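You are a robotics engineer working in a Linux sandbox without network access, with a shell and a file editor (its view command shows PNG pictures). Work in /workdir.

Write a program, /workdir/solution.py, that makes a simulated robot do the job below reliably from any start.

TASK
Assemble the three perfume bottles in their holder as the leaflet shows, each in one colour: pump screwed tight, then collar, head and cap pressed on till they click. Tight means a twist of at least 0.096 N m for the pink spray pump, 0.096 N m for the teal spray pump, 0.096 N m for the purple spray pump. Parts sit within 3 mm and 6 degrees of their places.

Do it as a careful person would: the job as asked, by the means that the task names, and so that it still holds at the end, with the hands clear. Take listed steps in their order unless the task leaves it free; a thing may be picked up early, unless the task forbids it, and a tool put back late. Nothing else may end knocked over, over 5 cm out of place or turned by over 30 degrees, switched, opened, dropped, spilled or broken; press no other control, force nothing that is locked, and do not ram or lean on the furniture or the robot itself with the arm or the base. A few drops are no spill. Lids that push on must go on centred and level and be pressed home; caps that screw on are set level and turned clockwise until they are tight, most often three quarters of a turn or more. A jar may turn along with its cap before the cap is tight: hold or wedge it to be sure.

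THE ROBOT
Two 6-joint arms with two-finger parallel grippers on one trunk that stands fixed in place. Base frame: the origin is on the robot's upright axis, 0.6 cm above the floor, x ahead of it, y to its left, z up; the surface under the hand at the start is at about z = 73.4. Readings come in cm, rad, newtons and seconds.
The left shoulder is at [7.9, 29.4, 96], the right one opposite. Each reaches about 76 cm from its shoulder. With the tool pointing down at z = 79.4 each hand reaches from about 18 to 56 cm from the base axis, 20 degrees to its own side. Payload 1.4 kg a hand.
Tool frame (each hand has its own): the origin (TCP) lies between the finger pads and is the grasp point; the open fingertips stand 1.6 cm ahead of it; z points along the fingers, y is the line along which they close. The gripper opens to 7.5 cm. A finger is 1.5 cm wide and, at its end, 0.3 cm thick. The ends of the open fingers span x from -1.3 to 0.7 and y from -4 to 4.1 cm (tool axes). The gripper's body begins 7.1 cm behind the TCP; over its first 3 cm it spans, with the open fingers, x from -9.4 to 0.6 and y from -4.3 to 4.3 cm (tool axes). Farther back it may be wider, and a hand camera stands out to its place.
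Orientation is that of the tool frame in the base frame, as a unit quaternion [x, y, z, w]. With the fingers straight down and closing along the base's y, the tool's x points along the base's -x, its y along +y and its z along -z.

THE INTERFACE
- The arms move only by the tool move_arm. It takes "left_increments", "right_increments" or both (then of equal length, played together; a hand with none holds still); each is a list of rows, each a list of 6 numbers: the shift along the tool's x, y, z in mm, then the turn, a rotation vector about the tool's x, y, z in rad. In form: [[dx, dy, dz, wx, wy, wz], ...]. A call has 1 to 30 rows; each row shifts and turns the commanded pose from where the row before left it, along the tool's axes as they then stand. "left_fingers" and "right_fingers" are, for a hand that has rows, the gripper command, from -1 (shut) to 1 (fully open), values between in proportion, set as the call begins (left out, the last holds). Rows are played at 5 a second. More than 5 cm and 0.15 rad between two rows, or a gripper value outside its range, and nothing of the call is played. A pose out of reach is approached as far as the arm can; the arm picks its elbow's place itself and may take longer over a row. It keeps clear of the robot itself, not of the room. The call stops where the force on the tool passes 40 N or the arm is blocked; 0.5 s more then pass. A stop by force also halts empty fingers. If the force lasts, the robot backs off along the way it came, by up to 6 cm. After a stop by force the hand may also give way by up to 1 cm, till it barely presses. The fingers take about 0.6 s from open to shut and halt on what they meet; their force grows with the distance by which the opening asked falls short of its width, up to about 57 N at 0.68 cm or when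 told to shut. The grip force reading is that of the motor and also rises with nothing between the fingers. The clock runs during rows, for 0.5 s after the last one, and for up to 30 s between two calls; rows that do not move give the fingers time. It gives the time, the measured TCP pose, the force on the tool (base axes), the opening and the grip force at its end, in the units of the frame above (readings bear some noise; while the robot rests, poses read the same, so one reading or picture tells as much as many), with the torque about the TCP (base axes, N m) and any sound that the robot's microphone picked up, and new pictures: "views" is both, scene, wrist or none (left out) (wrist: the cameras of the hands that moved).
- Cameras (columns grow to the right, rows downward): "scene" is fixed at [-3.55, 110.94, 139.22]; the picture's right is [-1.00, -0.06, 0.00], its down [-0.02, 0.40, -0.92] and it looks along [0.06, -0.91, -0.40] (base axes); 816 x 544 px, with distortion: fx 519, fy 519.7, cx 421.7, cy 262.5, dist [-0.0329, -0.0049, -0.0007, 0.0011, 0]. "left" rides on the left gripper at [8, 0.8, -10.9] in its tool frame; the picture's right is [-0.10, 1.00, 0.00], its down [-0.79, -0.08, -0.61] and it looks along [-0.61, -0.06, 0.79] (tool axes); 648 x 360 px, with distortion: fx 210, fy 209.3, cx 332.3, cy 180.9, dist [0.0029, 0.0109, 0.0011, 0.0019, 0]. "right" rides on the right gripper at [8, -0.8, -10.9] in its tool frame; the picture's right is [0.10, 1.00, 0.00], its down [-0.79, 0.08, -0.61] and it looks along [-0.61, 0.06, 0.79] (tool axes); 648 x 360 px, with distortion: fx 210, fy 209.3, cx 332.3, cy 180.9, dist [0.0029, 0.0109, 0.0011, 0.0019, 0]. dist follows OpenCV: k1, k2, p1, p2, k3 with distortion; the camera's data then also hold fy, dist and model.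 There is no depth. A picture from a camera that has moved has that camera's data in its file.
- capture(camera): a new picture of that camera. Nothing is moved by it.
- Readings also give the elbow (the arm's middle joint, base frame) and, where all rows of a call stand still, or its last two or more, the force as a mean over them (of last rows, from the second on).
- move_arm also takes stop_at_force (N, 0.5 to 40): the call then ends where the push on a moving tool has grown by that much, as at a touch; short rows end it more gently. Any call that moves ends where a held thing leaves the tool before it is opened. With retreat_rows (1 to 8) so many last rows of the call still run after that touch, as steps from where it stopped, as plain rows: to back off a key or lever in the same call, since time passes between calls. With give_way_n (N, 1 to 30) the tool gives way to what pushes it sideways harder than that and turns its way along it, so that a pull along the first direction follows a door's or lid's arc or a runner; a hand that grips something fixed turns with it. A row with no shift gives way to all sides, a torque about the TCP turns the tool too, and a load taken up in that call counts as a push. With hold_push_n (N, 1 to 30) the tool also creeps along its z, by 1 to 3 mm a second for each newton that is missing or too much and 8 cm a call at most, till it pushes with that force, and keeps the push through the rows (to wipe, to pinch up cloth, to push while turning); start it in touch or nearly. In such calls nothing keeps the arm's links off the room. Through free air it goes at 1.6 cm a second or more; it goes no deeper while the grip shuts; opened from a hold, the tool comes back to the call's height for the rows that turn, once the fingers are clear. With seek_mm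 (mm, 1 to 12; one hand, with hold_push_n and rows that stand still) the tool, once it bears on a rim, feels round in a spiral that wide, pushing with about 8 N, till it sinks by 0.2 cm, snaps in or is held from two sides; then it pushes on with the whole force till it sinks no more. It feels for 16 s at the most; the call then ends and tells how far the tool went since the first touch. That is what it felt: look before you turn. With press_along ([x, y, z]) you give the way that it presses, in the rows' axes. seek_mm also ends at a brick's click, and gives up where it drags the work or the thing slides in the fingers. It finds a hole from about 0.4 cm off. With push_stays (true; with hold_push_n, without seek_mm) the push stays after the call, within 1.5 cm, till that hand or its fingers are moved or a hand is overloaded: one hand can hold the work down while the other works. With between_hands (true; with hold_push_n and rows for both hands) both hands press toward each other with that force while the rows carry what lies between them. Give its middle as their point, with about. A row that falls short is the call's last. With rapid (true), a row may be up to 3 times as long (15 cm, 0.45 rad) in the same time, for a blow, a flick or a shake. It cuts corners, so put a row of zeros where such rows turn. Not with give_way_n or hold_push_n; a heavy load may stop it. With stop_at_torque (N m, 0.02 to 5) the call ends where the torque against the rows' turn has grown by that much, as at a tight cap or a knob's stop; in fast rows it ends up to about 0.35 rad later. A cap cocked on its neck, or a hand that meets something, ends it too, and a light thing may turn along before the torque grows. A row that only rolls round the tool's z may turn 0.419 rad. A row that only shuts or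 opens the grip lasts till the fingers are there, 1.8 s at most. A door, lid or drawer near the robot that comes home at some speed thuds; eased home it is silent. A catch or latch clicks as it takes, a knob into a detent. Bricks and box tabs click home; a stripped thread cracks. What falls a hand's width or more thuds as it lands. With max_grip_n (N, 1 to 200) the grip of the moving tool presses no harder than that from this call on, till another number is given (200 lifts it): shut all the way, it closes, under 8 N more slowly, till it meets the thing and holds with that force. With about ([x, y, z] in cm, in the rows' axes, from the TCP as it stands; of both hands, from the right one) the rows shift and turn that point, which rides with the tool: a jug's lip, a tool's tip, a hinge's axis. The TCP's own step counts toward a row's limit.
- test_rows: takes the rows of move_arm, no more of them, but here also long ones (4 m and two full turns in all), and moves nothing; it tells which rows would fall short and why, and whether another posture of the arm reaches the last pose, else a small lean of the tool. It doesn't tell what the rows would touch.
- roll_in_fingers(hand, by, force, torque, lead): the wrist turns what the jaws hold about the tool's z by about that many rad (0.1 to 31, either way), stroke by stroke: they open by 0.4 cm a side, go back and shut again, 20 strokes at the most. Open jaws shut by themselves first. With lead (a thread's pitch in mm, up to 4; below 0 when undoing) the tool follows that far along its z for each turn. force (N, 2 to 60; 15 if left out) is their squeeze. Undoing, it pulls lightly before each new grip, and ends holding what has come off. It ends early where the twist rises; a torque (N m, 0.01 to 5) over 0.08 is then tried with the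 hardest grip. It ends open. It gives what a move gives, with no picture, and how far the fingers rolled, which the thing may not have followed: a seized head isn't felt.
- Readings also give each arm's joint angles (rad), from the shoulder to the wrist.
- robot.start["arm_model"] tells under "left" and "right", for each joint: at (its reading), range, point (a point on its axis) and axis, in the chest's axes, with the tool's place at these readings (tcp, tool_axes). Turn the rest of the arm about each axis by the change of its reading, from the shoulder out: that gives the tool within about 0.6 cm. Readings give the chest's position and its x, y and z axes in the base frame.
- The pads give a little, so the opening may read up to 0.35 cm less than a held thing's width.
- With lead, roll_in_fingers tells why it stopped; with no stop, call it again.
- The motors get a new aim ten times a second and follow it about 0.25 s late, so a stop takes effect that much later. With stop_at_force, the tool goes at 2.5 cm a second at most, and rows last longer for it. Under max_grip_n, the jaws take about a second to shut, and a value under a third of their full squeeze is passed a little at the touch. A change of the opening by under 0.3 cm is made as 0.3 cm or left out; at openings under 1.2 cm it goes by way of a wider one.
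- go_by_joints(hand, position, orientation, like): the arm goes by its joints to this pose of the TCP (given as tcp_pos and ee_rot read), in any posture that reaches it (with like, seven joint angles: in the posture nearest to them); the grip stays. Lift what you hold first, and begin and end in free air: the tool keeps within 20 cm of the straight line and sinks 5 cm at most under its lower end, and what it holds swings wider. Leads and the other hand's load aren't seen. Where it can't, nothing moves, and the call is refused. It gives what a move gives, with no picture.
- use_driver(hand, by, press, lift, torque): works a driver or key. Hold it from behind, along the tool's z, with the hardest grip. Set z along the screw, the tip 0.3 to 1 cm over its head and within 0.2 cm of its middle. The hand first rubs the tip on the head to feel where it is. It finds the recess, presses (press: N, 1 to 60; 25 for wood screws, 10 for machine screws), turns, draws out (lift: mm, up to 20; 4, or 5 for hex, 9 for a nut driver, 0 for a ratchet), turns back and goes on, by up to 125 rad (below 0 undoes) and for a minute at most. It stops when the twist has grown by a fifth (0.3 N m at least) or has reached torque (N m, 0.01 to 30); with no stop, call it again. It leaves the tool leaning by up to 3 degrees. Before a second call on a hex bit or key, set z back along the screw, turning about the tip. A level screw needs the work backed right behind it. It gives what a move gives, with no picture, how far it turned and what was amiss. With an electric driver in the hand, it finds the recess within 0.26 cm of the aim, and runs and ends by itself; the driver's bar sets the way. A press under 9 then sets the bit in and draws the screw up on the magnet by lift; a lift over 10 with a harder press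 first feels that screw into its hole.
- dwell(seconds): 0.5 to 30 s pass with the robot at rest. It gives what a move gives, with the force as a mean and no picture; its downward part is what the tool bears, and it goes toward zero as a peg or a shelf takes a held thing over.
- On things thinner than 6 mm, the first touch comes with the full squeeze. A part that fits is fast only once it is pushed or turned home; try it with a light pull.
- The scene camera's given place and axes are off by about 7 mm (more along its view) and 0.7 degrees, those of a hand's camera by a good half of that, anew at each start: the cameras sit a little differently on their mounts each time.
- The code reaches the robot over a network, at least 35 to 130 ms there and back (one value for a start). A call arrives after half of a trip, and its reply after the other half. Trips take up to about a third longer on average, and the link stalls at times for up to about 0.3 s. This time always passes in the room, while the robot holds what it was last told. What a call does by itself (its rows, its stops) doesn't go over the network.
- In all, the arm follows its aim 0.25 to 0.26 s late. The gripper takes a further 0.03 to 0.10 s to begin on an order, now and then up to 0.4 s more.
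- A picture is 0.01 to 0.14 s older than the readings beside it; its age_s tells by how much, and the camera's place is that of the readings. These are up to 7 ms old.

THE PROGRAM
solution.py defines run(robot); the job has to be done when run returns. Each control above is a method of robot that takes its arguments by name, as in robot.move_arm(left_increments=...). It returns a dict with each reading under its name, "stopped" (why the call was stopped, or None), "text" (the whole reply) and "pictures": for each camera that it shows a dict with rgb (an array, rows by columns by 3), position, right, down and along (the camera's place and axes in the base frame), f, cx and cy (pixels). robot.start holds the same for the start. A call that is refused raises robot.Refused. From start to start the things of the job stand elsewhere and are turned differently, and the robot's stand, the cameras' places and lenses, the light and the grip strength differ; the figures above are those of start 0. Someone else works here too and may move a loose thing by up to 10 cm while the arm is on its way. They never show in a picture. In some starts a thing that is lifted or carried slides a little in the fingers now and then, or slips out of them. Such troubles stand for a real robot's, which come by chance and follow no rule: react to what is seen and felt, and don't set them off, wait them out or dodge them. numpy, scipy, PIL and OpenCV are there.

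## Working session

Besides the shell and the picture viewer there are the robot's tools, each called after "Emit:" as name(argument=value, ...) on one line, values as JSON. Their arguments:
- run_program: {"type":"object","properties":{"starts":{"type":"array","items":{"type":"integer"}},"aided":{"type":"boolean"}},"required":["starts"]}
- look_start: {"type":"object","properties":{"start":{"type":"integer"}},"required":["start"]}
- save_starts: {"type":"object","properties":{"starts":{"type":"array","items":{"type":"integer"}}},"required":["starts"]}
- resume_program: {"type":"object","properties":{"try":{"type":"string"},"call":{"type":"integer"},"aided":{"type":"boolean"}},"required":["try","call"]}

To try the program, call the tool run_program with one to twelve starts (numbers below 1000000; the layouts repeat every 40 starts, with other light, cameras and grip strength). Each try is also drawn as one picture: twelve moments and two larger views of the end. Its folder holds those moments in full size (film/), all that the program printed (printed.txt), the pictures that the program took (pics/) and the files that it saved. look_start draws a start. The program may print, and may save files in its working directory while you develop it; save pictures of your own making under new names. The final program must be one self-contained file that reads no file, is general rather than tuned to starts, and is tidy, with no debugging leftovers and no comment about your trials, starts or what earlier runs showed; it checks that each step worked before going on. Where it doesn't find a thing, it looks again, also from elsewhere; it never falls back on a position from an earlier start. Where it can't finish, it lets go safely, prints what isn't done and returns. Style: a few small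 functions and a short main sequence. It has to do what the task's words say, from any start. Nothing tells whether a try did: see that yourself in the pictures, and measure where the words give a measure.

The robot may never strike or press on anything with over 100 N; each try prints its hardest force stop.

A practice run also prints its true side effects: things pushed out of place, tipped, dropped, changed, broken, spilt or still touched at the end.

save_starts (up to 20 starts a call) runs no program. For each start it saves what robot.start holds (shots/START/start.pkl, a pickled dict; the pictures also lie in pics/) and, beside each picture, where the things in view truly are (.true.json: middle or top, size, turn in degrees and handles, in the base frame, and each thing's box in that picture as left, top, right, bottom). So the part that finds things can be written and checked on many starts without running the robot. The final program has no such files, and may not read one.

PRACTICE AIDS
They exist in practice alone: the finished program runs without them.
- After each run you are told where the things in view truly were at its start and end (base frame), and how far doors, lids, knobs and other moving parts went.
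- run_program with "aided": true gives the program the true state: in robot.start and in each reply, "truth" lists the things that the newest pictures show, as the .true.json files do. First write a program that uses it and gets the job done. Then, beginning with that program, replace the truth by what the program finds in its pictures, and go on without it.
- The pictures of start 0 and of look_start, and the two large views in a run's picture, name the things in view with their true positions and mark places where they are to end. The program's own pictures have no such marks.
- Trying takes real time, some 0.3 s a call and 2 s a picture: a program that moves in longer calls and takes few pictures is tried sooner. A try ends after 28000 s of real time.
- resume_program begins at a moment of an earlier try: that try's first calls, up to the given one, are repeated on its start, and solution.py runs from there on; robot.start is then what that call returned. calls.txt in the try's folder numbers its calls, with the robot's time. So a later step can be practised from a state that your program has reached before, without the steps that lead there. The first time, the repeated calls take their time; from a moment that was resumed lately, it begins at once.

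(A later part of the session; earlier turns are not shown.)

```bash
cd /workdir && cat src/e_arm.py && cat src/b_things.py
```

```text
# ---------------------------------------------------------------- arms

# An arm's errors, six numbers a row: shift of the tool (x, y) with height and turn of the base, joint offsets,
# sag per torque, backlash, twist of the tool, and a twist that is new in each posture.
USUAL_ERRORS = np.array([[0.2, 0, -74.0, 0, -0.016, 0], [0] * 6, [0, 0.0009, 0.0004, 0.011, 0.018, 0],
                         [0.0022, 0.0004, 0.0003, 0.0004, 0.0007, 0.0007], [0] * 6, [0] * 6])
ERROR_DOUBTS = np.array([[0.4, 0.4, 1.0, 0.004, 0.006, 0.003], [0.012, 0.015, 0.015, 0.055, 0.04, 0.045],
                         [0, 0.001, 0.002, 0.004, 0.006, 0.004], [0.0005] * 6,
                         [0.3, 0.3, 0.3, 0.008, 0.012, 0.025], [0.04] * 3 + [0.0015] * 3])
ERROR_DRIFT = np.array([[0.02] * 3 + [0.0004] * 3, [0.0006] * 6] + [[0] * 6] * 4)
ASTRAY = np.array([[0.5] * 3 + [0] * 3, [0.012] * 6] + [[0] * 6] * 4)  # doubt about an arm whose picture doesn't fit
# Most of the shift makes up for the joint offsets in a middle posture, and it turns no joint by more than this.
MIDDLE_TWISTS, MOST_SHIFTING = joint_twists(np.array([0, 0.2, 0.15, 1.22, 0, 0]))[:2], 0.16
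STIFFNESS = np.array([80, 80, 80, 10, 10, 10])  # N m per rad
BEAM_MIDDLE, BEAM_HALF = np.array([0, 0, 83.3]), np.array([16.3, 43, 4.3])  # carries the shoulders; base frame
BEAM_TOP = BEAM_MIDDLE + BEAM_HALF * list(itertools.product(np.linspace(0, 1, 17), np.linspace(-1, 1, 87), [1]))
SHOULDER_HALF = np.array([7.0, 7.0, 6.0])


class Trouble(Exception):
    """A step has not worked."""


class Posture:
    """Joint angles, the side of its backlash that each joint rests on, and the torques on them."""

    def __init__(self, joints, lash):
        self.joints, self.lash, self.torques = joints, lash, weight_torques(joints)


class Arm:
    """One arm: its readings, its command and where its hand truly is."""

    def __init__(self, robot, side, world):
        self.robot, self.side, self.world = robot, side, world
        self.shoulder = SHOULDERS[side]
        self.errors = USUAL_ERRORS.copy()
        self.posture = self.picture = None
        self.slack = np.zeros(6)  # by which the joints trail their command in free air
        self.clicks = 0
        self.tried = []  # hand poses that have been worked at since the last success
        self.least_opening = 0  # below which the jaws have lost what they held
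        world.doubt(self, ERROR_DOUBTS.ravel())
        self.read(robot.start)
        self.command = self.reading
        data = robot.start["pictures"][side]
        axes = Rotation.from_matrix(np.transpose([data["right"], data["down"], data["along"]])).as_matrix()
        self.mount = inv(self.reading) @ pose(data["position"], axes)

    @property
    def held(self):
        return next((thing for thing in self.world.things.values() if thing.arm is self), None)

    def read(self, reply):
        self.reply = reply
        axes = Rotation.from_quat(reply[f"{self.side}_ee_rot"]).as_matrix()
        self.reading = pose(reply[f"{self.side}_tcp_pos"], axes)
        self.opening, self.squeeze = reply[f"{self.side}_gripper_width"], reply[f"{self.side}_finger_force"]
        self.force, self.moment = (np.array(reply[f"{self.side}_{name}"]) for name in ("ft_force", "moment"))
        self.clicks += any(sound in str(reply.get("heard")) for sound in ("snap", "click"))
        joints = solve_joints(shifted(self.reading, -self.shoulder))[0]
        lash = np.clip(self.posture.lash - (joints - self.posture.joints) / 0.0022, -1, 1) if self.posture else 0 * joints
        self.take(Posture(joints, lash))

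    def take(self, posture):
        """Go over to another posture; the farther off it is, the less the known errors hold."""
        way = norm(posture.joints - self.posture.joints) if self.posture else 0
        kept = 0.9 * np.exp(-way / 0.3)
        self.errors = np.vstack([self.errors[:5], kept * self.errors[5]])
        self.world.fade(self.world.slots[self][-6:], kept)
        drift = ERROR_DRIFT * np.sqrt(way)
        drift[5] = ERROR_DOUBTS[5] * np.sqrt(1 - kept ** 2)
        self.world.doubt(self, drift.ravel())
        self.posture = posture
        self.hand = self.true_hand(posture)

    def correct(self, step):
        self.errors = self.errors + step.reshape(6, 6)
        self.hand = self.true_hand(self.posture)

    @property
    def base(self):
        return nudge(pose(self.shoulder), self.errors[0] * [0, 0, 1, 1, 1, 1])

    def shifting(self, joints):
        """The joint errors that shift the tool, and their rates per shift."""
        rates, shift = shifting_rates(joints), self.errors[0, :2] - MIDDLE_TWISTS @ self.errors[1]
        rates = rates / np.maximum(np.abs(rates @ shift).max(-1) / MOST_SHIFTING, 1)[..., None, None]
        return rates @ shift, rates

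    def joint_errors(self, joints, torques):
        return self.shifting(joints)[0] + self.errors[1] + self.errors[2] * torques

    def true_joints(self, posture):
        return posture.joints + self.joint_errors(posture.joints, posture.torques) + self.errors[3] * posture.lash

    def true_hand(self, posture):
        return nudge(self.base @ link_frames(self.true_joints(posture))[6] @ nudge(pose(), self.errors[4]), self.errors[5])

    def error_slopes(self, posture):
        hand, twists = self.true_hand(posture), joint_twists(self.true_joints(posture))
        shifts = twists @ self.shifting(posture.joints)[1]
        return np.hstack([shifts, lever(hand[:3, 3] - self.base[:3, 3])[:, 2:], twists - shifts @ MIDDLE_TWISTS,
                          twists * posture.torques, twists * posture.lash, np.kron(np.eye(2), hand[:3, :3]), np.eye(6)])

    def joints_for(self, hands, torques=None, rounds=1):
        """Joint readings that bring the hand to true poses, and their room to the limits."""
        joints = true = solve_joints(inv(self.base) @ hands @ inv(nudge(pose(), self.errors[4])))[0]
        for _ in range(rounds):
            joints = true - self.joint_errors(joints, self.posture.torques if torques is None else torques)
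        return joints, np.minimum(np.minimum(joints - LOWEST, HIGHEST - joints).min(-1), true[..., 2] - LOWEST[2])

    def exact_joints(self, hand):
        return self.joints_for(hand, weight_torques(self.joints_for(hand)[0]), 4)[0]

    def hands_at(self, joints):
        true = joints + self.joint_errors(joints, self.posture.torques)
        return self.base @ link_frames(true)[6] @ nudge(pose(), self.errors[4])

    def balls(self, hands, opening):
        """The hand, its wrist motor and its forearm at these poses as balls, and their room to the robot's body."""
        balls = hand_balls(opening)
        elbow, wrist, tool = shifted(link_frames(self.joints_for(hands)[0])[[2, 4, 6]], self.shoulder)
        centres = np.hstack([apply(tool, balls[:, :3]), apply(wrist, np.array([6.5 * Z])),
                             apply(elbow, np.linspace(LINKS[3], [6, 0, 6], 4))])
        radii = np.tile(np.r_[balls[:, 3], [4.3] * 5], (len(hands), 1))
        room = np.minimum(box_distance(centres - BEAM_MIDDLE, BEAM_HALF), box_distance(centres - self.shoulder, SHOULDER_HALF))
        return np.dstack([apply(hands @ inv(tool), centres), radii]), (room - radii).min(1)

    def rows_to(self, command):
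        """Advance the command to a pose by as few rows as may be, rounded as the robot rounds them."""
        twist = gap(self.command, command)
        for left in range(int(max(norm(twist[:3]) / 4.8, norm(twist[3:]) / 0.145)), -1, -1):
            step = gap(pose(), inv(self.command) @ command) / (left + 1)
            step = np.r_[step[:3].round(2), step[3:].round(3)]
            self.command = self.command @ nudge(pose(), step)
            yield (step * [10, 10, 10, 1, 1, 1]).round(3).tolist()

    def play(self, commands, opening=None, **options):
        """Send commanded poses."""
        if opening is not None:
            options[f"{self.side}_fingers"] = float(np.clip(2 * opening / FULL_OPENING - 1, -1, 1))
        rows = [row for command in commands for row in self.rows_to(command)]
        for first in range(0, len(rows), 30):
            try:
                self.read(self.robot.move_arm(**{f"{self.side}_increments": rows[first:first + 30]}, **options))
                stopped = self.reply["stopped"]
            except self.robot.Refused as refusal:
                stopped = refusal
            if stopped or "out of reach" in self.reply["text"]:
                self.command = self.reading
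            if stopped:
                raise Trouble(f"the {self.side} arm was stopped: {stopped}")
            if self.held and self.opening < self.least_opening:
                raise Trouble(f"the {self.held} has slipped out")

    def snap(self):
        """Come to rest and take a picture."""
        self.play([self.command], views="wrist")
        self.picture = Picture(self.reply["pictures"][self.side], self)
        return self.picture

    def look(self):
        """Correct the model by a new picture. Gives, for things in view, the share of outline that fits."""
        shares = self.world.observe(self.snap())
        landmarks = [thing for thing in shares if not thing.arm]
        return self.world.refit(self.picture, shares, landmarks if len(landmarks) > 1 else [], self, ASTRAY.ravel())

    def aim(self):
        """The joint angles that are commanded now."""
        return solve_joints(shifted(self.command, -self.shoulder))[0]

    def change_to(self, hand):
        """The change of the joint angles that takes the hand to a true pose."""
        return self.exact_joints(hand) - self.exact_joints(self.hand)

    def drive(self, path, **options):
        self.play(list(shifted(link_frames(np.array(path))[6], self.shoulder)), **options)

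    def slide(self, hand, step=1.0, **options):
        """Move the hand straight to a true pose, by changing the command as much as the hand is off."""
        twist, aim = gap(self.hand, hand), self.aim()
        count = int(max(norm(twist[:3]) / step, norm(twist[3:]) / (0.05 * step))) + 1
        self.drive([aim + self.change_to(nudge(self.hand, twist * (k + 1) / count)) for k in range(count)], **options)

    def strain(self, force):
        """The change of the command that makes the blocked hand push down with a force."""
        return joint_twists(self.true_joints(self.posture))[2] * -force / 100 / STIFFNESS

    def relax(self):
        """Stop pushing."""
        self.drive(np.linspace(self.aim(), self.posture.joints + self.slack, 4)[1:])

    def settle(self, hand, within=0.06, tries=8):
        """Correct the command until the hand rests at a true pose."""
        for _ in range(tries):
            if norm(gap(self.hand, hand) * [1, 1, 0.7, 3, 3, 3]) < within:
                break
            self.drive([self.aim() + 0.7 * self.change_to(hand)])
            if norm(gap(self.command, self.reading)[:3]) > 3.5:
                self.relax()
                raise Trouble(f"something is in the {self.side} hand's way")

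    def joint_path(self, waypoints, pace=1.0):
        """Joint angles through the waypoints, in steps that one row can take."""
        path = []
        for start, end in zip(waypoints, waypoints[1:]):
            tools = link_frames(np.linspace(start, end, 9))[6]
            steps = inv(tools[:-1]) @ tools[1:]
            size = max(norm(steps[:, :3, 3], axis=1).max() / 3.0, norm(rotvec(steps[:, :3, :3]), axis=1).max() / 0.12)
            path += list(np.linspace(start, end, int(8 * size / pace) + 2)[1:])

    def follow(self, waypoints, pace=1.0, **options):
        self.drive(self.joint_path([self.aim(), *waypoints], pace), **options)

    def calibrate_mount(self, pictures):
        """Place the camera against the fingers by where it sees their tips."""
        rays = [self.mount[:3, :3] @ pictures[0].ray(tip) for tip in fingertip_pixels(pictures)]
        first, second = (ray / ray[2] for ray in rays)
        position = OPEN_TIP * [1, 0, 1] - (first + second) * OPEN_TIP[1] / norm(second - first)
        if norm(position - self.mount[:3, 3]) < 1.8:
            self.mount[:3, 3] = position
        for picture in pictures:
            picture.free = picture.unhidden()


# ---------------------------------------------------------------- things

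COLOURS = ("pink", "teal", "purple")  # from left to right, as on the leaflet
KINDS = ("bottle", "pump", "collar", "head", "cap")  # in the leaflet's order
POCKET_HALF, POCKET_STEP, POCKET_FLOOR, HOLDER_TOP = np.array([1.82, 2.21]), 8.5, 0.58, 2.12
# Heights above the bottle's foot at which a part rests loosely, and at which it is home.
SEATS = {"pump": (5.78, 5.24), "collar": (5.33, 5.2), "head": (7.5, 7.0), "cap": (5.63, 5.55)}
CORNERS = np.array([[1, 1], [-1, 1], [-1, -1], [1, -1]])


class Prism:
    """An upright prism on a rounded rectangle; given one half width only, a cylinder."""

    def __init__(self, bottom, top, half_x, half_y=None, radius=None, bevel=0.05):
        self.bottom, self.top, self.radius = bottom, top, radius or half_x
        self.half = np.array([half_x, half_y or half_x])
        angles = (np.arange(32) + 0.5) * np.pi / 16
        circle = np.c_[np.cos(angles), np.sin(angles)]
        rings = [(bottom, 0), (top - bevel, 0), (top - 0.3 * bevel, 0.3 * bevel), (top, 0.9 * bevel)]
        self.corners = np.vstack([np.c_[np.sign(circle) * (self.half - self.radius) + circle * (self.radius - inset),
                                        np.full(32, height)] for height, inset in rings])

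    def distance(self, points):
        aside = box_distance(points[..., :2], self.half - self.radius) - self.radius
        above = np.maximum(self.bottom - points[..., 2], points[..., 2] - self.top)
        return np.hypot(np.maximum(aside, 0), np.maximum(above, 0)) + np.minimum(np.maximum(aside, above), 0)


SHAPES = {
    "bottle": [Prism(0, 5.2, 2.08, 1.68, 0.28, 0.22), Prism(5.2, 6.2, 0.76)],
    "pump": [Prism(0, 1.5, 1.03)],
    "collar": [Prism(0, 0.35, 1.65), Prism(0, 1.65, 1.4, bevel=0.1)],
    "head": [Prism(0, 1.3, 0.68)],
    "cap": [Prism(0, 3.6, 1.64, bevel=0.1)],
    "holder": [Prism(0, HOLDER_TOP, 3.5, 12.5, 0.05)],
    "block": [Prism(0, 5.1, 8.5, 1.6, 0.2, 0.1)],
    "leaflet": [Prism(0, 30.0, 8.5, 21.0, 0.1)],
}
PUMP_RODS = [Prism(-4.27, -1.45, 0.15), Prism(-1.0, 0, 0.36), Prism(1.55, 2.45, 0.2)]  # tube, body, stem
POCKET = Prism(POCKET_FLOOR, 20, *POCKET_HALF, 0.05)
HOLDER_RIMS = [np.c_[CORNERS * half + [0, offset], np.full(4, HOLDER_TOP)] for half, offset in
               [(SHAPES["holder"][0].half, 0)] + [(POCKET_HALF, k * POCKET_STEP) for k in (-1, 0, 1)]]


class Thing:
    """A part or a fixture. While an arm holds it, its place is kept in that hand's frame."""

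    def __init__(self, kind, colour, place=np.eye(4)):
        self.kind, self.colour, self.place = kind, colour, place
        self.prisms = SHAPES[kind]
        self.rods = PUMP_RODS if kind == "pump" else []
        self.arm = None
        self.handled = False
        self.tumbled = False  # whether its outline leaves open which end is which
        self.turned = 0  # how far it has been screwed on
        self.presses = 0
        self.misses = 0  # pictures in a row that didn't show it where it should be

    def __str__(self):
        return f"{self.colour} {self.kind}"

    def at(self, place):
        twin = copy.copy(self)
        twin.place, twin.arm, twin.misses = place, None, 0
        return twin

    @property
    def frame(self):
        return self.arm.hand @ self.place if self.arm else self.place

    @property
    def middle(self):
        return apply(self.frame, Z * self.prisms[-1].top / 2)

    @property
    def skin(self):
        """A few points of the surface, in the thing's own frame."""
        return np.vstack([prism.corners[1::5] for prism in self.prisms] + [rod.corners[::24] for rod in self.rods])

    def distance(self, points):
        points = local(self.frame, points)
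        distance = np.min([prism.distance(points) for prism in self.prisms + self.rods], axis=0)
        for offset in (-POCKET_STEP, 0, POCKET_STEP) if self.kind == "holder" else ():
            distance = np.maximum(distance, -POCKET.distance(points - offset * Y))
        return distance

    def rests(self):
        """The poses in which the part can rest on the table, the usual one first."""
        turns = {"bottle": [0 * X, X, Y, 2 * X], "pump": [Y], "collar": [0 * Y, 1.12 * Y, 2 * Y],
                 "head": [0 * Y, Y, 2 * Y], "cap": [0 * Y, Y, 2 * Y]}[self.kind]
        corners = np.vstack([prism.corners for prism in self.prisms])
        return [pose(-(corners @ axes[2]).min() * Z, axes) for axes in rot(np.array(turns) * np.pi / 2)]

    def join(self, part):
        """Make a part that is home a piece of this bottle's shape."""
        lift = SEATS[part.kind][1]
        self.prisms = self.prisms[:{"head": 3, "cap": 2}.get(part.kind, 1)]
        self.prisms += [Prism(prism.bottom + lift, prism.top + lift, prism.radius) for prism in part.prisms]
        self.rods = [Prism(rod.bottom + SEATS["pump"][1], rod.top + SEATS["pump"][1], rod.radius) for rod in PUMP_RODS[2:]]


# ---------------------------------------------------------------- the hand's shape

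FULL_OPENING = 7.5
PAD = np.array([0, 0, 0.9])  # the middle of the fingertip pads, in the hand's frame
OPEN_TIP = np.array([0.6, 3.88, 1.42])  # the corner of an open finger that its camera sees topmost
# Sections of a finger: z, least x, greatest x and thickness.
FINGER = np.array([[1.63, -0.6, 0.55, 0.25], [0.2, -1.6, 0.7, 0.45], [-1.8, -2.9, 0.7, 0.9],
                   [-3.9, -4.4, 0.7, 1.7], [-5.4, -9.4, 0.7, 2.35], [-7.0, -9.4, 0.7, 2.35]])
# Balls round the gripper's body, the camera's rod and the camera: centre and radius.
BODY = np.array([[x, y, -8.5, 2.0] for x in (-1.2, -4.4, -7.6) for y in (-3.2, 0, 3.2)]
                + [[-4.4, 0, z, 3.3] for z in (-12, -15, -18)]
                + [[x, 0, -12, 1.3] for x in (1, 3.5, 6)] + [[8.8, 0, -12, 2.2]])


def finger_corners(opening, sections=FINGER):
    """Corners of both fingers, by finger, section and corner."""
    return np.array([[[[x, side * (opening / 2 + y), z] for x in np.linspace(least, most, 4) for y in (0, thick)]
                      for z, least, most, thick in sections] for side in (-1, 1)])


def hand_balls(opening):
    """The hand as balls (centre and radius) in its own frame, with the hollow of the fingers' backs filled."""
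    sections = np.vstack([FINGER, (FINGER[1:4] + FINGER[:3]) / 2])
    sections[:, 1] = np.minimum(sections[:, 1], np.interp(sections[:, 0], *FINGER[[-1, 0], :2].T))
    return np.vstack([as_balls(finger_corners(opening, sections).reshape(-1, 3)), BODY])
```

```bash
cd /workdir && cat src/g_plan.py && sed -n 1,283p src/c_vision.py
```

```text
# ---------------------------------------------------------------- planning

TILTS = np.radians([*range(-132, 133, 6), 44, 46])  # finer where the hand reaches farthest
# Where a part may be gripped: the height of the pads on it, and the least height for the fingertips.
GRIP_HEIGHTS = {"bottle": (3.8, 2.5), "pump": (0.85, -0.1), "collar": (1.2, 0.6), "head": (0.9, 0.2), "cap": (2.2, 1.0)}
ROD_HEIGHTS = (-2.0, -3.5, 2.45)  # a pump may be shifted by its tube or stem, too
JAW_ROOM = 0.55  # between each open jaw and the part
HOVER = 9.0  # the hand comes down on its work from this far above


def grips(thing):
    """Hand poses in a part's frame, by turn about the part and by the way it sits in the hand."""
    axes = tool_axes(0.0, TILTS)
    finger = np.vstack(np.linspace(finger_corners(0)[0, :3], finger_corners(0)[0, 1:4], 4)).reshape(-1, 3)
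    height, least = GRIP_HEIGHTS[thing.kind]
    drop = ((finger - PAD) @ axes[:, 2].T).min(0)
    ways = pose(np.outer(np.maximum(height, least - np.maximum(drop, -1)), Z) - axes @ PAD, axes)
    ways = np.vstack([shifted(ways, offset * X) for offset in (0, 0.35, -0.35)])
    if thing.kind == "pump":
        more = np.vstack([pose(height * Z - axes @ (1.35 * PAD), axes) for height in ROD_HEIGHTS])
        ways = np.vstack([ways, more[thing.prisms[0].distance(apply(more, finger)).min(1) > 0.1]])
    if thing.kind == "bottle":
        ways = np.vstack(spins(4)[:2, None] @ ways)
    return symmetries(thing)[:, None] @ ways


def symmetries(thing):
    return spins(2 if thing.kind == "bottle" else 36)


def width(thing, grip):
    """A part's width between the jaws."""
    if thing.kind == "pump" and not -1 < apply(grip, PAD)[2] < 2:
        return 2 * thing.rods[0].radius
    return 2 * thing.prisms[0 if thing.kind == "bottle" else -1].half[int(abs(grip[1, 1]) > 0.7)]


def awkwardness(thing, grip):
    """A grip that is off centre, or worse, on a pump's rod, is only good for shifting the part."""
    return 1.5 if width(thing, grip) < 1 else 0.7 if norm(apply(grip, PAD)[:2]) > 0.1 else 0


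def opening_for(thing, grip):
    size = width(thing, grip)
    return size + (1.3 if size > 1 and awkwardness(thing, grip) else 2) * JAW_ROOM


def raised(hands, height):
    """Hand poses shifted upward in the plane between the jaws."""
    return shifted(hands, height * unit(Z - hands[..., 2, 1, None] * hands[..., :3, 1]))


def rate(world, arm, hands, opening, skip, rises=(0, 2, 5, HOVER)):
    """How well the arm can come down to each pose from above; minus infinity if it can't."""
    flat = hands.reshape(-1, 4, 4)
    scores = np.where((np.abs(flat[:, 2, 1]) < 0.55) & (flat[:, 2, 2] < -0.3), 1.0, -1.0)
    live = np.flatnonzero(scores > 0)
    for rise in rises if len(live) else ():
        scores[live] = np.minimum(scores[live], (arm.joints_for(raised(flat[live], rise))[1] - 0.06) / 0.3)
    for rise in rises:
        live = np.flatnonzero(scores > 0)
        if len(live):
            balls, room = arm.balls(raised(flat[live], rise), opening)
            is_tip = np.zeros(balls.shape[1], bool)
            is_tip[:len(hand_balls(0))] = hand_balls(0)[:, 2] > -1
            room = np.min([room, world.clearance(balls[:, is_tip], skip, table=False) - 0.1,
                           world.clearance(balls[:, ~is_tip], skip) - 0.4], axis=0)
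            scores[live] = np.minimum(scores[live], np.where(balls[:, is_tip, 2].min(1) > 0.03, room, -1))
    joints = np.abs(arm.joints_for(flat)[0])
    ease = 2 * np.sqrt(np.abs(scores)) - 1.5 * (flat[:, 2, 2] + np.abs(flat[:, 2, 1])) - joints[:, 4:] @ [0.3, 0.1]
    ease -= 0.8 * ((flat @ arm.mount)[:, 0, 3] < BEAM_HALF[0])  # the beam would hide the work from the camera
    for tried in arm.tried:
        ease -= 1.5 * np.exp(-norm((flat - tried) * [1, 1, 1, 0.25], axis=(1, 2)))
    return np.where(scores > 0, ease, -np.inf).reshape(hands.shape[:-2])


def level(thing):
    """Spin a round part's frame so that level jaws can take it even where it lies on its side."""
    axis = thing.place[:3, 2]
    if thing.kind != "bottle" and abs(axis[2]) < 0.95:
        across = unit(np.cross(Z, axis))
        thing.place = pose(thing.place[:3, 3], np.c_[np.cross(across, axis), across, axis])


class Holds:
    """For a part at some place: the best grip and its score, by arm and by the way it sits in the hand."""

    def __init__(self, world, thing, frame, skip=(), only=None, awkward=True):
        choices = grips(thing)
        styles = np.array([(opening_for(thing, grip), awkwardness(thing, grip)) for grip in choices[0]])
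        scores = np.full((len(world.arms), *choices.shape[:2]), -np.inf)
        for (index, arm), (opening, penalty) in itertools.product(enumerate(world.arms), np.unique(styles, axis=0)):
            some = (styles == (opening, penalty)).all(1) & (only is None or np.isfinite(only.scores[index]))
            if some.any() and (awkward or not penalty):
                scores[index][:, some] = rate(world, arm, frame @ choices[:, some], opening, [thing, *skip]) - penalty
        if thing.kind == "bottle":  # held by its narrow sides, it finds its pocket more readily
            scores -= 0.2 * np.abs(choices[..., 1, 1])
        self.frame, self.scores = frame, scores.max(1)
        self.grips = choices[scores.argmax(1), np.arange(len(styles))]


class Move:
    """The best way for one arm to take a part from one place to another."""

    def __init__(self, world, source, target):
        scores = source.scores + target.scores
        best = np.unravel_index(scores.argmax(), scores.shape)
        self.score, self.arm, self.grip, self.target = scores[best], world.arms[best[0]], source.grips[best], target.frame


def free_places(world, thing, rests):
    """Places on the bare table where a part could be put down, the roomiest first."""
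    holder = world.things["pale", "holder"].frame
    points = apply(holder, np.array(list(itertools.product(range(-20, 13, 2), range(-16, 30, 2), [0.0]))))
    room = world.clearance(as_balls(points + Z)[:, None], [thing], table=False)
    bare = votes(world.overview, points[:, None] + 2 * SHAPES["cap"][0].corners[:32:4], "wooden").mean(1) > 0.7
    worth = np.minimum(room, 8) - 0.15 * norm(points - [33, 0, 0], axis=1)
    usable = bare & (room > 3.5)
    points = points[usable][np.argsort(-worth[usable])]
    while len(points):
        for rest in rests:
            for turn in spins(8)[:8 if abs(rest[2, 2]) < 0.9 else 4 if thing.kind == "bottle" else 1]:
                place = pose(points[0]) @ turn @ rest
                if world.clearance(as_balls(apply(place, thing.skin)), [thing], table=False) > 1.5:
                    yield place
        points = points[norm(points - points[0], axis=1) > 5]


def plan_detour(world, thing, source, target):
    """The best move to a place on the table from which the part can go on to its target, and their score."""
    best, most = None, -np.inf
    for rests in (thing.rests()[:1], thing.rests()[1:]):
        for count, place in enumerate(free_places(world, thing, rests) if np.isfinite(source.scores.max()) else ()):
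            if count > 24 and most > 0:
                return best, most
            first = Move(world, source, Holds(world, thing, place, only=source))
            onward = Move(world, Holds(world, thing, place, only=target), target)
            score = first.score + max(onward.score, -10) - 7.5
            if score > most and norm(gap(thing.frame, place) * [1, 1, 1, 4, 4, 4]) > 4:
                best, most = first, score
    return best, most


def is_free(world, arm, waypoints, margin):
    hands = arm.hands_at(arm.joint_path(waypoints, 0.6))
    balls, room = arm.balls(hands, arm.opening)
    if arm.held:
        balls = np.hstack([balls, as_balls(apply(hands @ arm.held.place, arm.held.skin))])
    room = np.minimum(room + 1, world.clearance(balls))
    steps = 0.2 * np.arange(len(room))
    return (room > np.minimum(margin, np.minimum(room[0] + steps, room[-1] + steps[::-1]) - 0.3)).all()


def fly(world, arm, hand):
    """Take the hand to a pose through free air, by way of another posture if need be."""
    start, end = arm.posture.joints, arm.exact_joints(hand)
    ways = [[start, end]]
    for share in (0.1, 0.2, 0.35, 0.6, 1.0):
        high = [joints + share * (np.r_[joints[0], 0.1, -0.25, 1.3, 0, joints[5]] - joints) for joints in (start, end)]
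        ways += [[start, np.mean(high, axis=0), end], [start, *high, end]]
    for margin, way in itertools.product((2.5, 1.0), ways):
        if is_free(world, arm, way, margin):
            return arm.follow(way[1:])
    raise Trouble(f"the {arm.side} arm has no free way")


def park(world, arm):
    side = np.sign(arm.shoulder[1])
    hand = pose([27, side * 42, 23], tool_axes(side * 0.4, 0.1))
    if norm(gap(arm.hand, hand)) > 4:
        fly(world, arm, hand)


def travel(world, arm, hand):
    """Get the other arm out of the way and take this one to a pose."""
    for other in world.arms:
        if other is not arm:
            park(world, other)
    fly(world, arm, hand)


# ---------------------------------------------------------------- looking around

# Poses (x, y, z, yaw, tilt) from which the left hand sees its half of the table; the right one mirrors them.
VIEWS = [(25, 38, 19, 1.4, -0.1), (26, 24, 19, 1.5, 0), (28, 38, 20, 0, -0.2), (27, 22, 20, -0.3, -0.25),
         (26, 4, 18, -0.3, -0.15), (33, 6, 19, -1.2, 0), (38, 10, 18, 0, 0), (38, 20, 18, 0.8, 0),
         (40, 30, 18, -1.2, 0), (40, 32, 18, -0.2, 0)]


def survey(world):
    """Look over the table with both hands, and find the fixtures and the parts."""
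    for rise, turn in ((0, 0), (2, 0.25)):
        for arm in world.arms:
            side = np.sign(arm.shoulder[1])
            for x, y, z, yaw, tilt in VIEWS:
                travel(world, arm, pose([x, side * y, z + rise], tool_axes(side * (yaw - turn), tilt)))
                world.overview.append(arm.snap())
            arm.calibrate_mount([picture for picture in world.overview if picture.arm is arm])
        if find_fixtures(world, world.overview):
            find_parts(world, world.overview)
            for _ in range(2):
                review(world, world.overview)
            return
    raise Trouble("the holder is nowhere to be seen")


def look_over(world, point, turn):
    """Take a picture of a point of the table from as near as an arm gets, if one does."""
    yaws, tilts, backs = (grid.ravel() for grid in np.meshgrid(np.arange(-1.8, 1.9, 0.3), [-0.2, 0, 0.3, 0.6], [0, 6, 12]))
    hands = pose(point + 13 * Z - rot(np.outer(yaws, Z))[:, :, 0] * backs[:, None], tool_axes(yaws, tilts))
    scores = np.array([rate(world, arm, hands, arm.opening, (), (-2, 0)) for arm in world.arms])
    scores += 0.5 * np.cos(yaws - turn) - 0.03 * backs
    index, best = np.unravel_index(scores.argmax(), scores.shape)
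    if not np.isfinite(scores.max()):
        return []
    travel(world, world.arms[index], hands[best])
    world.arms[index].look()
    return [world.arms[index].picture]


def search(world, colour, kind):
    """Look for a part all over the bench, first where it was last, or else far from the hands."""
    holder, last = world.things["pale", "holder"].frame, world.lost[colour, kind].place[:3, 3] * [1, 1, 0]
    points = apply(holder, np.array(list(itertools.product((-17, 0, 15), (-30, -12, 6, 24, 40), [0]))))
    points = [last, *points[np.argsort(norm(points - last, axis=1))]] if last.any() else points[np.argsort(-points[:, 0])]
    pictures = []
    for point in points:
        pictures = pictures[-4:] + look_over(world, point, -0.9) + look_over(world, point, 0.9)
        if pictures and find_parts(world, pictures):
            replay(world, pictures[::-1])
        if (colour, kind) in world.things:
            return
    raise Trouble(f"the {colour} {kind} is nowhere to be seen")

# ---------------------------------------------------------------- pictures

GREY_PATCH = np.s_[305:345, 230:400]  # the gripper's body, which gives the white balance


def sample(image, pixels):
    pixels = pixels.astype(np.float32)
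    flat = pixels[None] if pixels.ndim == 2 else pixels
    values = cv2.remap(image, flat[..., 0], flat[..., 1], cv2.INTER_LINEAR, borderMode=cv2.BORDER_REPLICATE)
    return (values[0] if pixels.ndim == 2 else values).astype(np.float32) / 255


def colour_masks(rgb):
    logs = np.log(cv2.GaussianBlur(rgb.astype(np.float32), (0, 0), 0.7) + 6)
    logs -= logs[GREY_PATCH].mean((0, 1))
    red, light, blue = logs[..., 0] - logs[..., 1], logs[..., 1], logs[..., 2] - logs[..., 1]
    neutral = np.hypot(red, blue) < 0.16
    gleaming = (light > 0.9) & (red > 0.14) & (blue > 0.5 * red) & (blue < 1.15 * red)
    masks = {"pink": (red > 0.36) & (blue > -0.04) & (blue < 0.75 * red) | gleaming,
             "purple": (blue > 0.2) & (red > 0.1) & (blue > 0.9 * red),
             "teal": (red < -0.17) & (blue > 0.6 * red - 0.1),
             "wooden": (blue < -0.15) & (red > 0.03) & (red < 0.1 - 1.1 * blue),
             "white": neutral & (light > 0.55),
             "black": neutral & (light < 0.4)}
    wood = masks["wooden"]
    masks["pale"] = wood
    if wood.sum() > 1000:  # the holder's wood is yellower and lighter than the table's
        yellow = blue * np.median(red[wood]) / np.median(blue[wood]) - red
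        masks["pale"] = wood * np.clip((yellow + 0.12 * (light - np.median(light[wood]))) / 0.16, 0, 1)
    masks = {name: (mask * 255).astype(np.uint8) for name, mask in masks.items()}
    masks["purple"] = cv2.dilate(masks["purple"], np.ones((3, 3))) * (blue > -0.05)  # its edge drowns in the wood's colour
    return masks


class Picture:
    """A hand camera's picture with the state in which the arm took it."""

    def __init__(self, data, arm):
        self.arm, self.posture, self.opening = arm, arm.posture, arm.opening
        self.rgb = np.ascontiguousarray(data["rgb"], np.uint8)
        self.size = np.array(self.rgb.shape[1::-1])
        self.focal = np.array([data["f"], data.get("fy", data["f"])])
        self.centre = np.array([data["cx"], data["cy"]])
        self.distortion = np.array(data.get("dist", np.zeros(5)))
        self.masks = colour_masks(self.rgb)
        self.free = self.unhidden()

    @property
    def camera(self):
        return self.arm.true_hand(self.posture) @ self.arm.mount

    def project(self, points):
        """Pixels of points that are given in the camera's frame."""
        x, y = np.moveaxis(points[..., :2] / np.maximum(points[..., 2:], 0.1), -1, 0)
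        k1, k2, p1, p2 = self.distortion[:4]
        square = np.minimum(x * x + y * y, 4)
        radial = 1 + k1 * square + k2 * square ** 2 + 2 * np.clip(p1 * y + p2 * x, -0.01, 0.01)
        return np.stack([x * radial + p2 * square, y * radial + p1 * square], -1) * self.focal + self.centre

    def ray(self, pixel):
        ray = np.r_[(pixel - self.centre) / self.focal, 1]
        return ray + np.r_[(pixel - self.project(ray)) / self.focal, 0]

    def point_at(self, pixel, height):
        camera = self.camera
        ray = camera[:3, :3] @ self.ray(pixel)
        return camera[:3, 3] + ray * (height - camera[2, 3]) / min(ray[2], -0.01)

    def unhidden(self):
        """Mask of what neither the picture's border nor the hand or the robot's beam hides."""
        hidden = np.full(self.rgb.shape[:2], 255, np.uint8)
        hidden[1:-1, 1:-1] = 0
        solids = [finger[k:k + 2].reshape(-1, 3) for finger in finger_corners(self.opening) for k in range(5)]
        solids.append(np.array(list(itertools.product((0.7, -4), (-5.5, 5.5), (-6.0, -13)))))
        beam = local(self.camera, apply(self.arm.base, BEAM_TOP - self.arm.shoulder))
        solids = [local(self.arm.mount, solid) for solid in solids] + [beam[beam[:, 2] > 0.3 * norm(beam[:, :2], axis=1)]]
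        for solid in filter(len, solids):
            cv2.fillConvexPoly(hidden, cv2.convexHull(np.round(self.project(solid)).astype(np.int32)), 255)
        return 255 - cv2.dilate(hidden, np.ones((7, 7)))


def fingertip_pixels(pictures):
    """The open fingertips, which stay sharp in the mean of pictures from different places."""
    mean = np.mean([picture.rgb[..., 0] for picture in pictures], axis=0, dtype=np.float32)
    tips = []
    for side in (-1, 1):
        guess = pictures[0].project(local(pictures[0].arm.mount, OPEN_TIP * [1, side, 1]))
        left, top = np.round(guess).astype(int) - 35
        window = cv2.resize(mean[top:top + 70, left:left + 70], None, fx=4, fy=4, interpolation=cv2.INTER_CUBIC)
        dark = np.percentile(window[-40:], 8)
        mask = window < dark + 0.4 * (np.percentile(window, 60) - dark)
        labels = cv2.connectedComponents(mask.astype(np.uint8))[1]
        rows, columns = np.nonzero(labels == np.bincount(labels[-1], labels[-1] > 0).argmax())
        corner = np.array([columns[rows < rows.min() + 8].mean(), rows.min()])
        tips.append((corner + 0.5) / 4 - 0.5 + [left, top])
    return tips


# ---------------------------------------------------------------- outlines

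class Outline:
    """Points on the outline that a thing should show in a picture."""

    def __init__(self, thing, picture, camera):
        self.thing, self.picture, self.camera = thing, picture, camera
        self.view = inv(camera) @ thing.frame
        self.range = norm(thing.middle - camera[:3, 3])
        solids = HOLDER_RIMS if thing.kind == "holder" else [prism.corners for prism in thing.prisms]
        solids = [apply(self.view, solid) for solid in solids]
        self.hulls, self.points, self.normals = [], np.zeros((0, 3)), np.zeros((0, 2))
        pixels = picture.project(np.vstack(solids))
        self.low, self.high = pixels.min(0) - 3, pixels.max(0) + 3
        if thing.kind in (*KINDS, "holder") and (self.high > 0).all() and (self.low < picture.size).all():
            self.trace(solids)
        self.whole = max(len(self.points), 1)

    def trace(self, solids):
        owners = []
        for index, solid in enumerate(solids):
            if self.thing.kind == "holder":
                solid = np.vstack([np.linspace(a, b, 12) for a, b in zip(solid, np.roll(solid, 1, 0))])
                solid = solid[solid[:, 2] > 0.4 * norm(solid[:, :2], axis=1)]
            if len(solid) < 14 or solid[:, 2].min() < 1:
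                continue
            flat = (solid[:, :2] / solid[:, 2:]).astype(np.float32)
            start = solid[cv2.convexHull(flat, returnPoints=False).ravel()]
            corners = self.picture.project(start)
            sides = np.roll(corners, -1, 0) - corners
            normals = unit(sides[:, ::-1] * [1, -1])
            ends = np.cumsum(norm(sides, axis=1))
            steps = np.arange(0.01, ends[-1] - 0.01, max(1.5, ends[-1] / 90))
            side = np.searchsorted(ends, steps)
            rest = ((ends[side] - steps) / norm(sides[side], axis=1))[:, None]
            is_pocket = self.thing.kind == "holder" and index > 0
            self.points = np.vstack([self.points, start[side] * rest + np.roll(start, -1, 0)[side] * (1 - rest)])
            self.normals = np.vstack([self.normals, normals[side] * (-1 if is_pocket else 1)])
            owners += [len(self.hulls)] * len(side)
            real = norm(sides, axis=1) > 1e-3
            self.hulls.append((normals[real], (normals * corners).sum(1)[real]))
        if self.thing.kind != "holder" and len(self.hulls) > 1:
            outside = self.outside(self.pixels)
            outside[owners, np.arange(len(owners))] = np.inf
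            self.keep(outside.min(0) > 1)

    @property
    def pixels(self):
        return self.picture.project(self.points)

    def outside(self, pixels):
        """How far pixels lie outside each of the thing's convex pieces."""
        return np.array([(pixels @ normals.T - offsets).max(1) for normals, offsets in self.hulls])

    def keep(self, chosen):
        self.points, self.normals = self.points[chosen], self.normals[chosen]

    def in_sight(self, points, others):
        """Which of the points no other thing hides or blends with."""
        if not len(points):
            return np.zeros(0, bool)
        pixels, eye = self.picture.project(points), self.camera[:3, 3]
        clear = sample(self.picture.free, pixels) > 0.9
        for other in others:
            if other.thing is self.thing or (other.low > pixels.max(0)).any() or (other.high < pixels.min(0)).any():
                continue
            if other.thing.kind not in KINDS:
                clear &= ~blocks_sight(other.thing, apply(self.camera, points), eye)
            elif other.hulls and (other.range < self.range or other.thing.colour == self.thing.colour
                                  or self.thing.kind not in KINDS):
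                clear &= other.outside(pixels).min(0) > 2
        return clear

    def contrast(self, reach):
        """The best share of the outline that has the thing's colour inside only, and the points' shifts."""
        mask, pixels = self.picture.masks[self.thing.colour], self.pixels
        steps = np.linspace(-reach, reach, 2 * int(min(reach, 12)) + 1)
        turns = np.linspace(-reach, reach, 7) / 2 if self.thing.kind == "holder" else [0]
        moves = np.stack(np.meshgrid(steps, steps, turns), -1).reshape(-1, 1, 3)
        spokes = (pixels - pixels.mean(0))[:, ::-1] * [1, -1]
        spokes /= norm(spokes, axis=1).max() + 1e-9
        some = slice(0, None, len(pixels) // 50 + 1)
        places, across = pixels[some] + moves[..., :2] + moves[..., 2:] * spokes[some], self.normals[some] * max(1.2, reach / 10)
        scores = (sample(mask, places - across) - sample(mask, places + across)).mean(1)
        best = np.argmax(scores - 0.1 * norm(moves[:, 0], axis=1) / (reach + 1))
        return scores[best], moves[best, :, :2] + moves[best, :, 2:] * spokes

    def edge_offsets(self, offsets, reach):
        """How far out the picture's edge lies from each point, and where there is one."""
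        pixels, rgb = self.pixels, self.picture.rgb

        def across(image, offsets, steps):
            return sample(image, pixels[:, None] + (offsets[:, None] + steps)[..., None] * self.normals[:, None])

        steps = np.arange(-reach, reach + 0.1, 0.5)
        if self.thing.kind == "holder":
            inner, outer = (np.log(across(rgb, offsets + d, steps)[..., 1] + 0.03) for d in (-0.7, 0.7))
            strength = (inner - outer) * across(self.picture.masks["wooden"], offsets - 2, steps) / 0.07
        else:
            mask = self.picture.masks[self.thing.colour]
            strength = sum(across(mask, offsets - d, steps) - across(mask, offsets + d, steps)
                           for d in (0.5, 1.5, 2.5)) / 2.2
        offsets = offsets + steps[(strength * (1 - 0.03 * np.abs(steps))).argmax(1)]
        for _ in range(2):
            profile = across(rgb, offsets, np.arange(-2, 2.1, 0.5)) ** 1.8
            inner, outer = profile[:, :2].mean(1), profile[:, -2:].mean(1)
            weights, shade = inner - outer, unit(inner + outer)
            if self.thing.kind in KINDS:
                weights = weights - 0.8 * shade * (weights * shade).sum(1, keepdims=True)
            share = np.einsum("nkc,nc->nk", profile - outer[:, None], weights)
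            share /= ((inner - outer) * weights).sum(1, keepdims=True) + 1e-9
            offsets = offsets + 0.5 * np.clip(share[:, 1:-1], -0.2, 1.2).sum(1) - 1.75
        return offsets, strength.max(1) > 1

    def rod_offsets(self, others, shift, reach):
        """Points on the middle line of a pump's white rods, their normals and offsets."""
        spots = np.array([[height, rod.radius] for rod in self.thing.rods
                          for height in np.arange(rod.bottom + 0.25, rod.top - 0.15, 0.15)])
        points = apply(self.view, np.outer(spots[:, 0], Z))
        pixels = self.picture.project(points)
        widths = np.maximum(spots[:, 1] * self.picture.focal[0] / np.maximum(points[:, 2], 1), 1)
        normals = unit((self.picture.project(points + 0.01 * self.view[:3, 2]) - pixels)[:, ::-1] * [1, -1])
        steps = (normals @ shift)[:, None] + np.arange(-reach, reach + 0.1, 0.125)

        def blue(offsets):
            places = pixels[:, None] + (steps + offsets[:, None])[..., None] * normals[:, None]
            return sample(self.picture.rgb, places).min(-1)

        rises = [blue(side * (widths - 0.8)) - blue(side * (widths + 0.8)) for side in (-1, 1)]
        best = np.arange(len(points)), cv2.blur(rises[0] + rises[1], (7, 1)).argmax(1)
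        found = np.minimum(*rises)[best] > 0.02 + 0.1 * blue(0 * widths)[best]
        found &= self.in_sight(points, others) & (self.outside(pixels).min(0) > 2)
        return points[found], normals[found], steps[best][found]

    def slopes(self, points, normals):
        """Change of the points' offsets with a twist of the thing, in world axes."""
        depth = points[:, 2:]
        push = np.c_[normals, -(normals * points[:, :2] / depth).sum(1)] * self.picture.focal[0] / depth
        axes = self.camera[:3, :3]
        return np.c_[push @ axes.T, np.cross(points - self.view[:3, 3], push) @ axes.T]


def blocks_sight(fixture, points, eye):
    """Which points lie behind a box-shaped fixture; the holder's pockets are open."""
    prism, points, eye = fixture.prisms[0], local(fixture.frame, points), local(fixture.frame, eye)
    rays = eye - points + 1e-9
    crossings = [(np.r_[side * (prism.half + 0.15), height] - points) / rays
                 for side, height in ((-1, prism.bottom - 1), (1, prism.top + 0.15))]
    enters, leaves = np.minimum(*crossings).max(1), np.maximum(*crossings).min(1)
    hidden = (enters < leaves) & (leaves > 0) & (enters < 1)
    if fixture.kind == "holder":
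        for pocket in np.outer((-1, 0, 1), [0, POCKET_STEP]):
            ends = points[:, :2], (points + leaves[:, None] * rays)[:, :2]
            hidden &= np.max([box_distance(end - pocket, POCKET_HALF) for end in ends], axis=0) > 0
    return hidden


class Match:
    """The edges found along an outline, as normal equations for the thing's twist."""

    def __init__(self, outline, others, search, reach):
        self.thing = outline.thing
        self.plain = len(outline.points) > 0.6 * outline.whole and outline.range < 40
        self.filled = sample(outline.picture.masks[self.thing.colour], outline.pixels - 2.5 * outline.normals).mean()
        shifts = outline.contrast(search)[1] if search > reach else 0 * outline.normals
        shift, expected = shifts[0], (outline.normals * shifts).sum(1)
        offsets, found = outline.edge_offsets(expected, reach)
        inner, outer = (sample(outline.picture.rgb, outline.pixels + d * outline.normals).max(1) for d in (-1.2, 1.2))
        self.share = np.mean(found & (np.abs(offsets) < 1) | (inner < 0.6 * outer))  # a face may mirror the black hand
        self.found = found.mean() > (0.2 if self.thing.kind not in KINDS else 0.4) and found.sum() >= 8
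        expected = expected[found]
        slopes, offsets = outline.slopes(outline.points[found], outline.normals[found]), offsets[found]
        slopes = np.c_[slopes, outline.normals[found], np.ones(len(offsets))]
        if self.thing.rods:
            points, normals, more = outline.rod_offsets(others, shift, max(reach, min(search, 8)))
            slopes = np.vstack([slopes, np.c_[outline.slopes(points, normals), normals, np.zeros(len(more))]])
            offsets, expected = np.r_[offsets, more], np.r_[expected, normals @ shift]
        weights = 1 / (1 + ((offsets - expected) / (0.3 * reach)) ** 2) ** 2 / (0.25 * reach) ** 2
        # The last three unknowns let a whole outline shift and swell a little, and are eliminated.
        matrix = slopes.T @ (slopes * weights[:, None]) + np.diag([0] * 6 + [100, 100, 25])
        vector = slopes.T @ (weights * offsets)
        carry = matrix[:6, 6:] @ inv(matrix[6:, 6:])
        self.matrix, self.vector = matrix[:6, :6] - carry @ matrix[6:, :6], vector[:6] - carry @ vector[6:]
```

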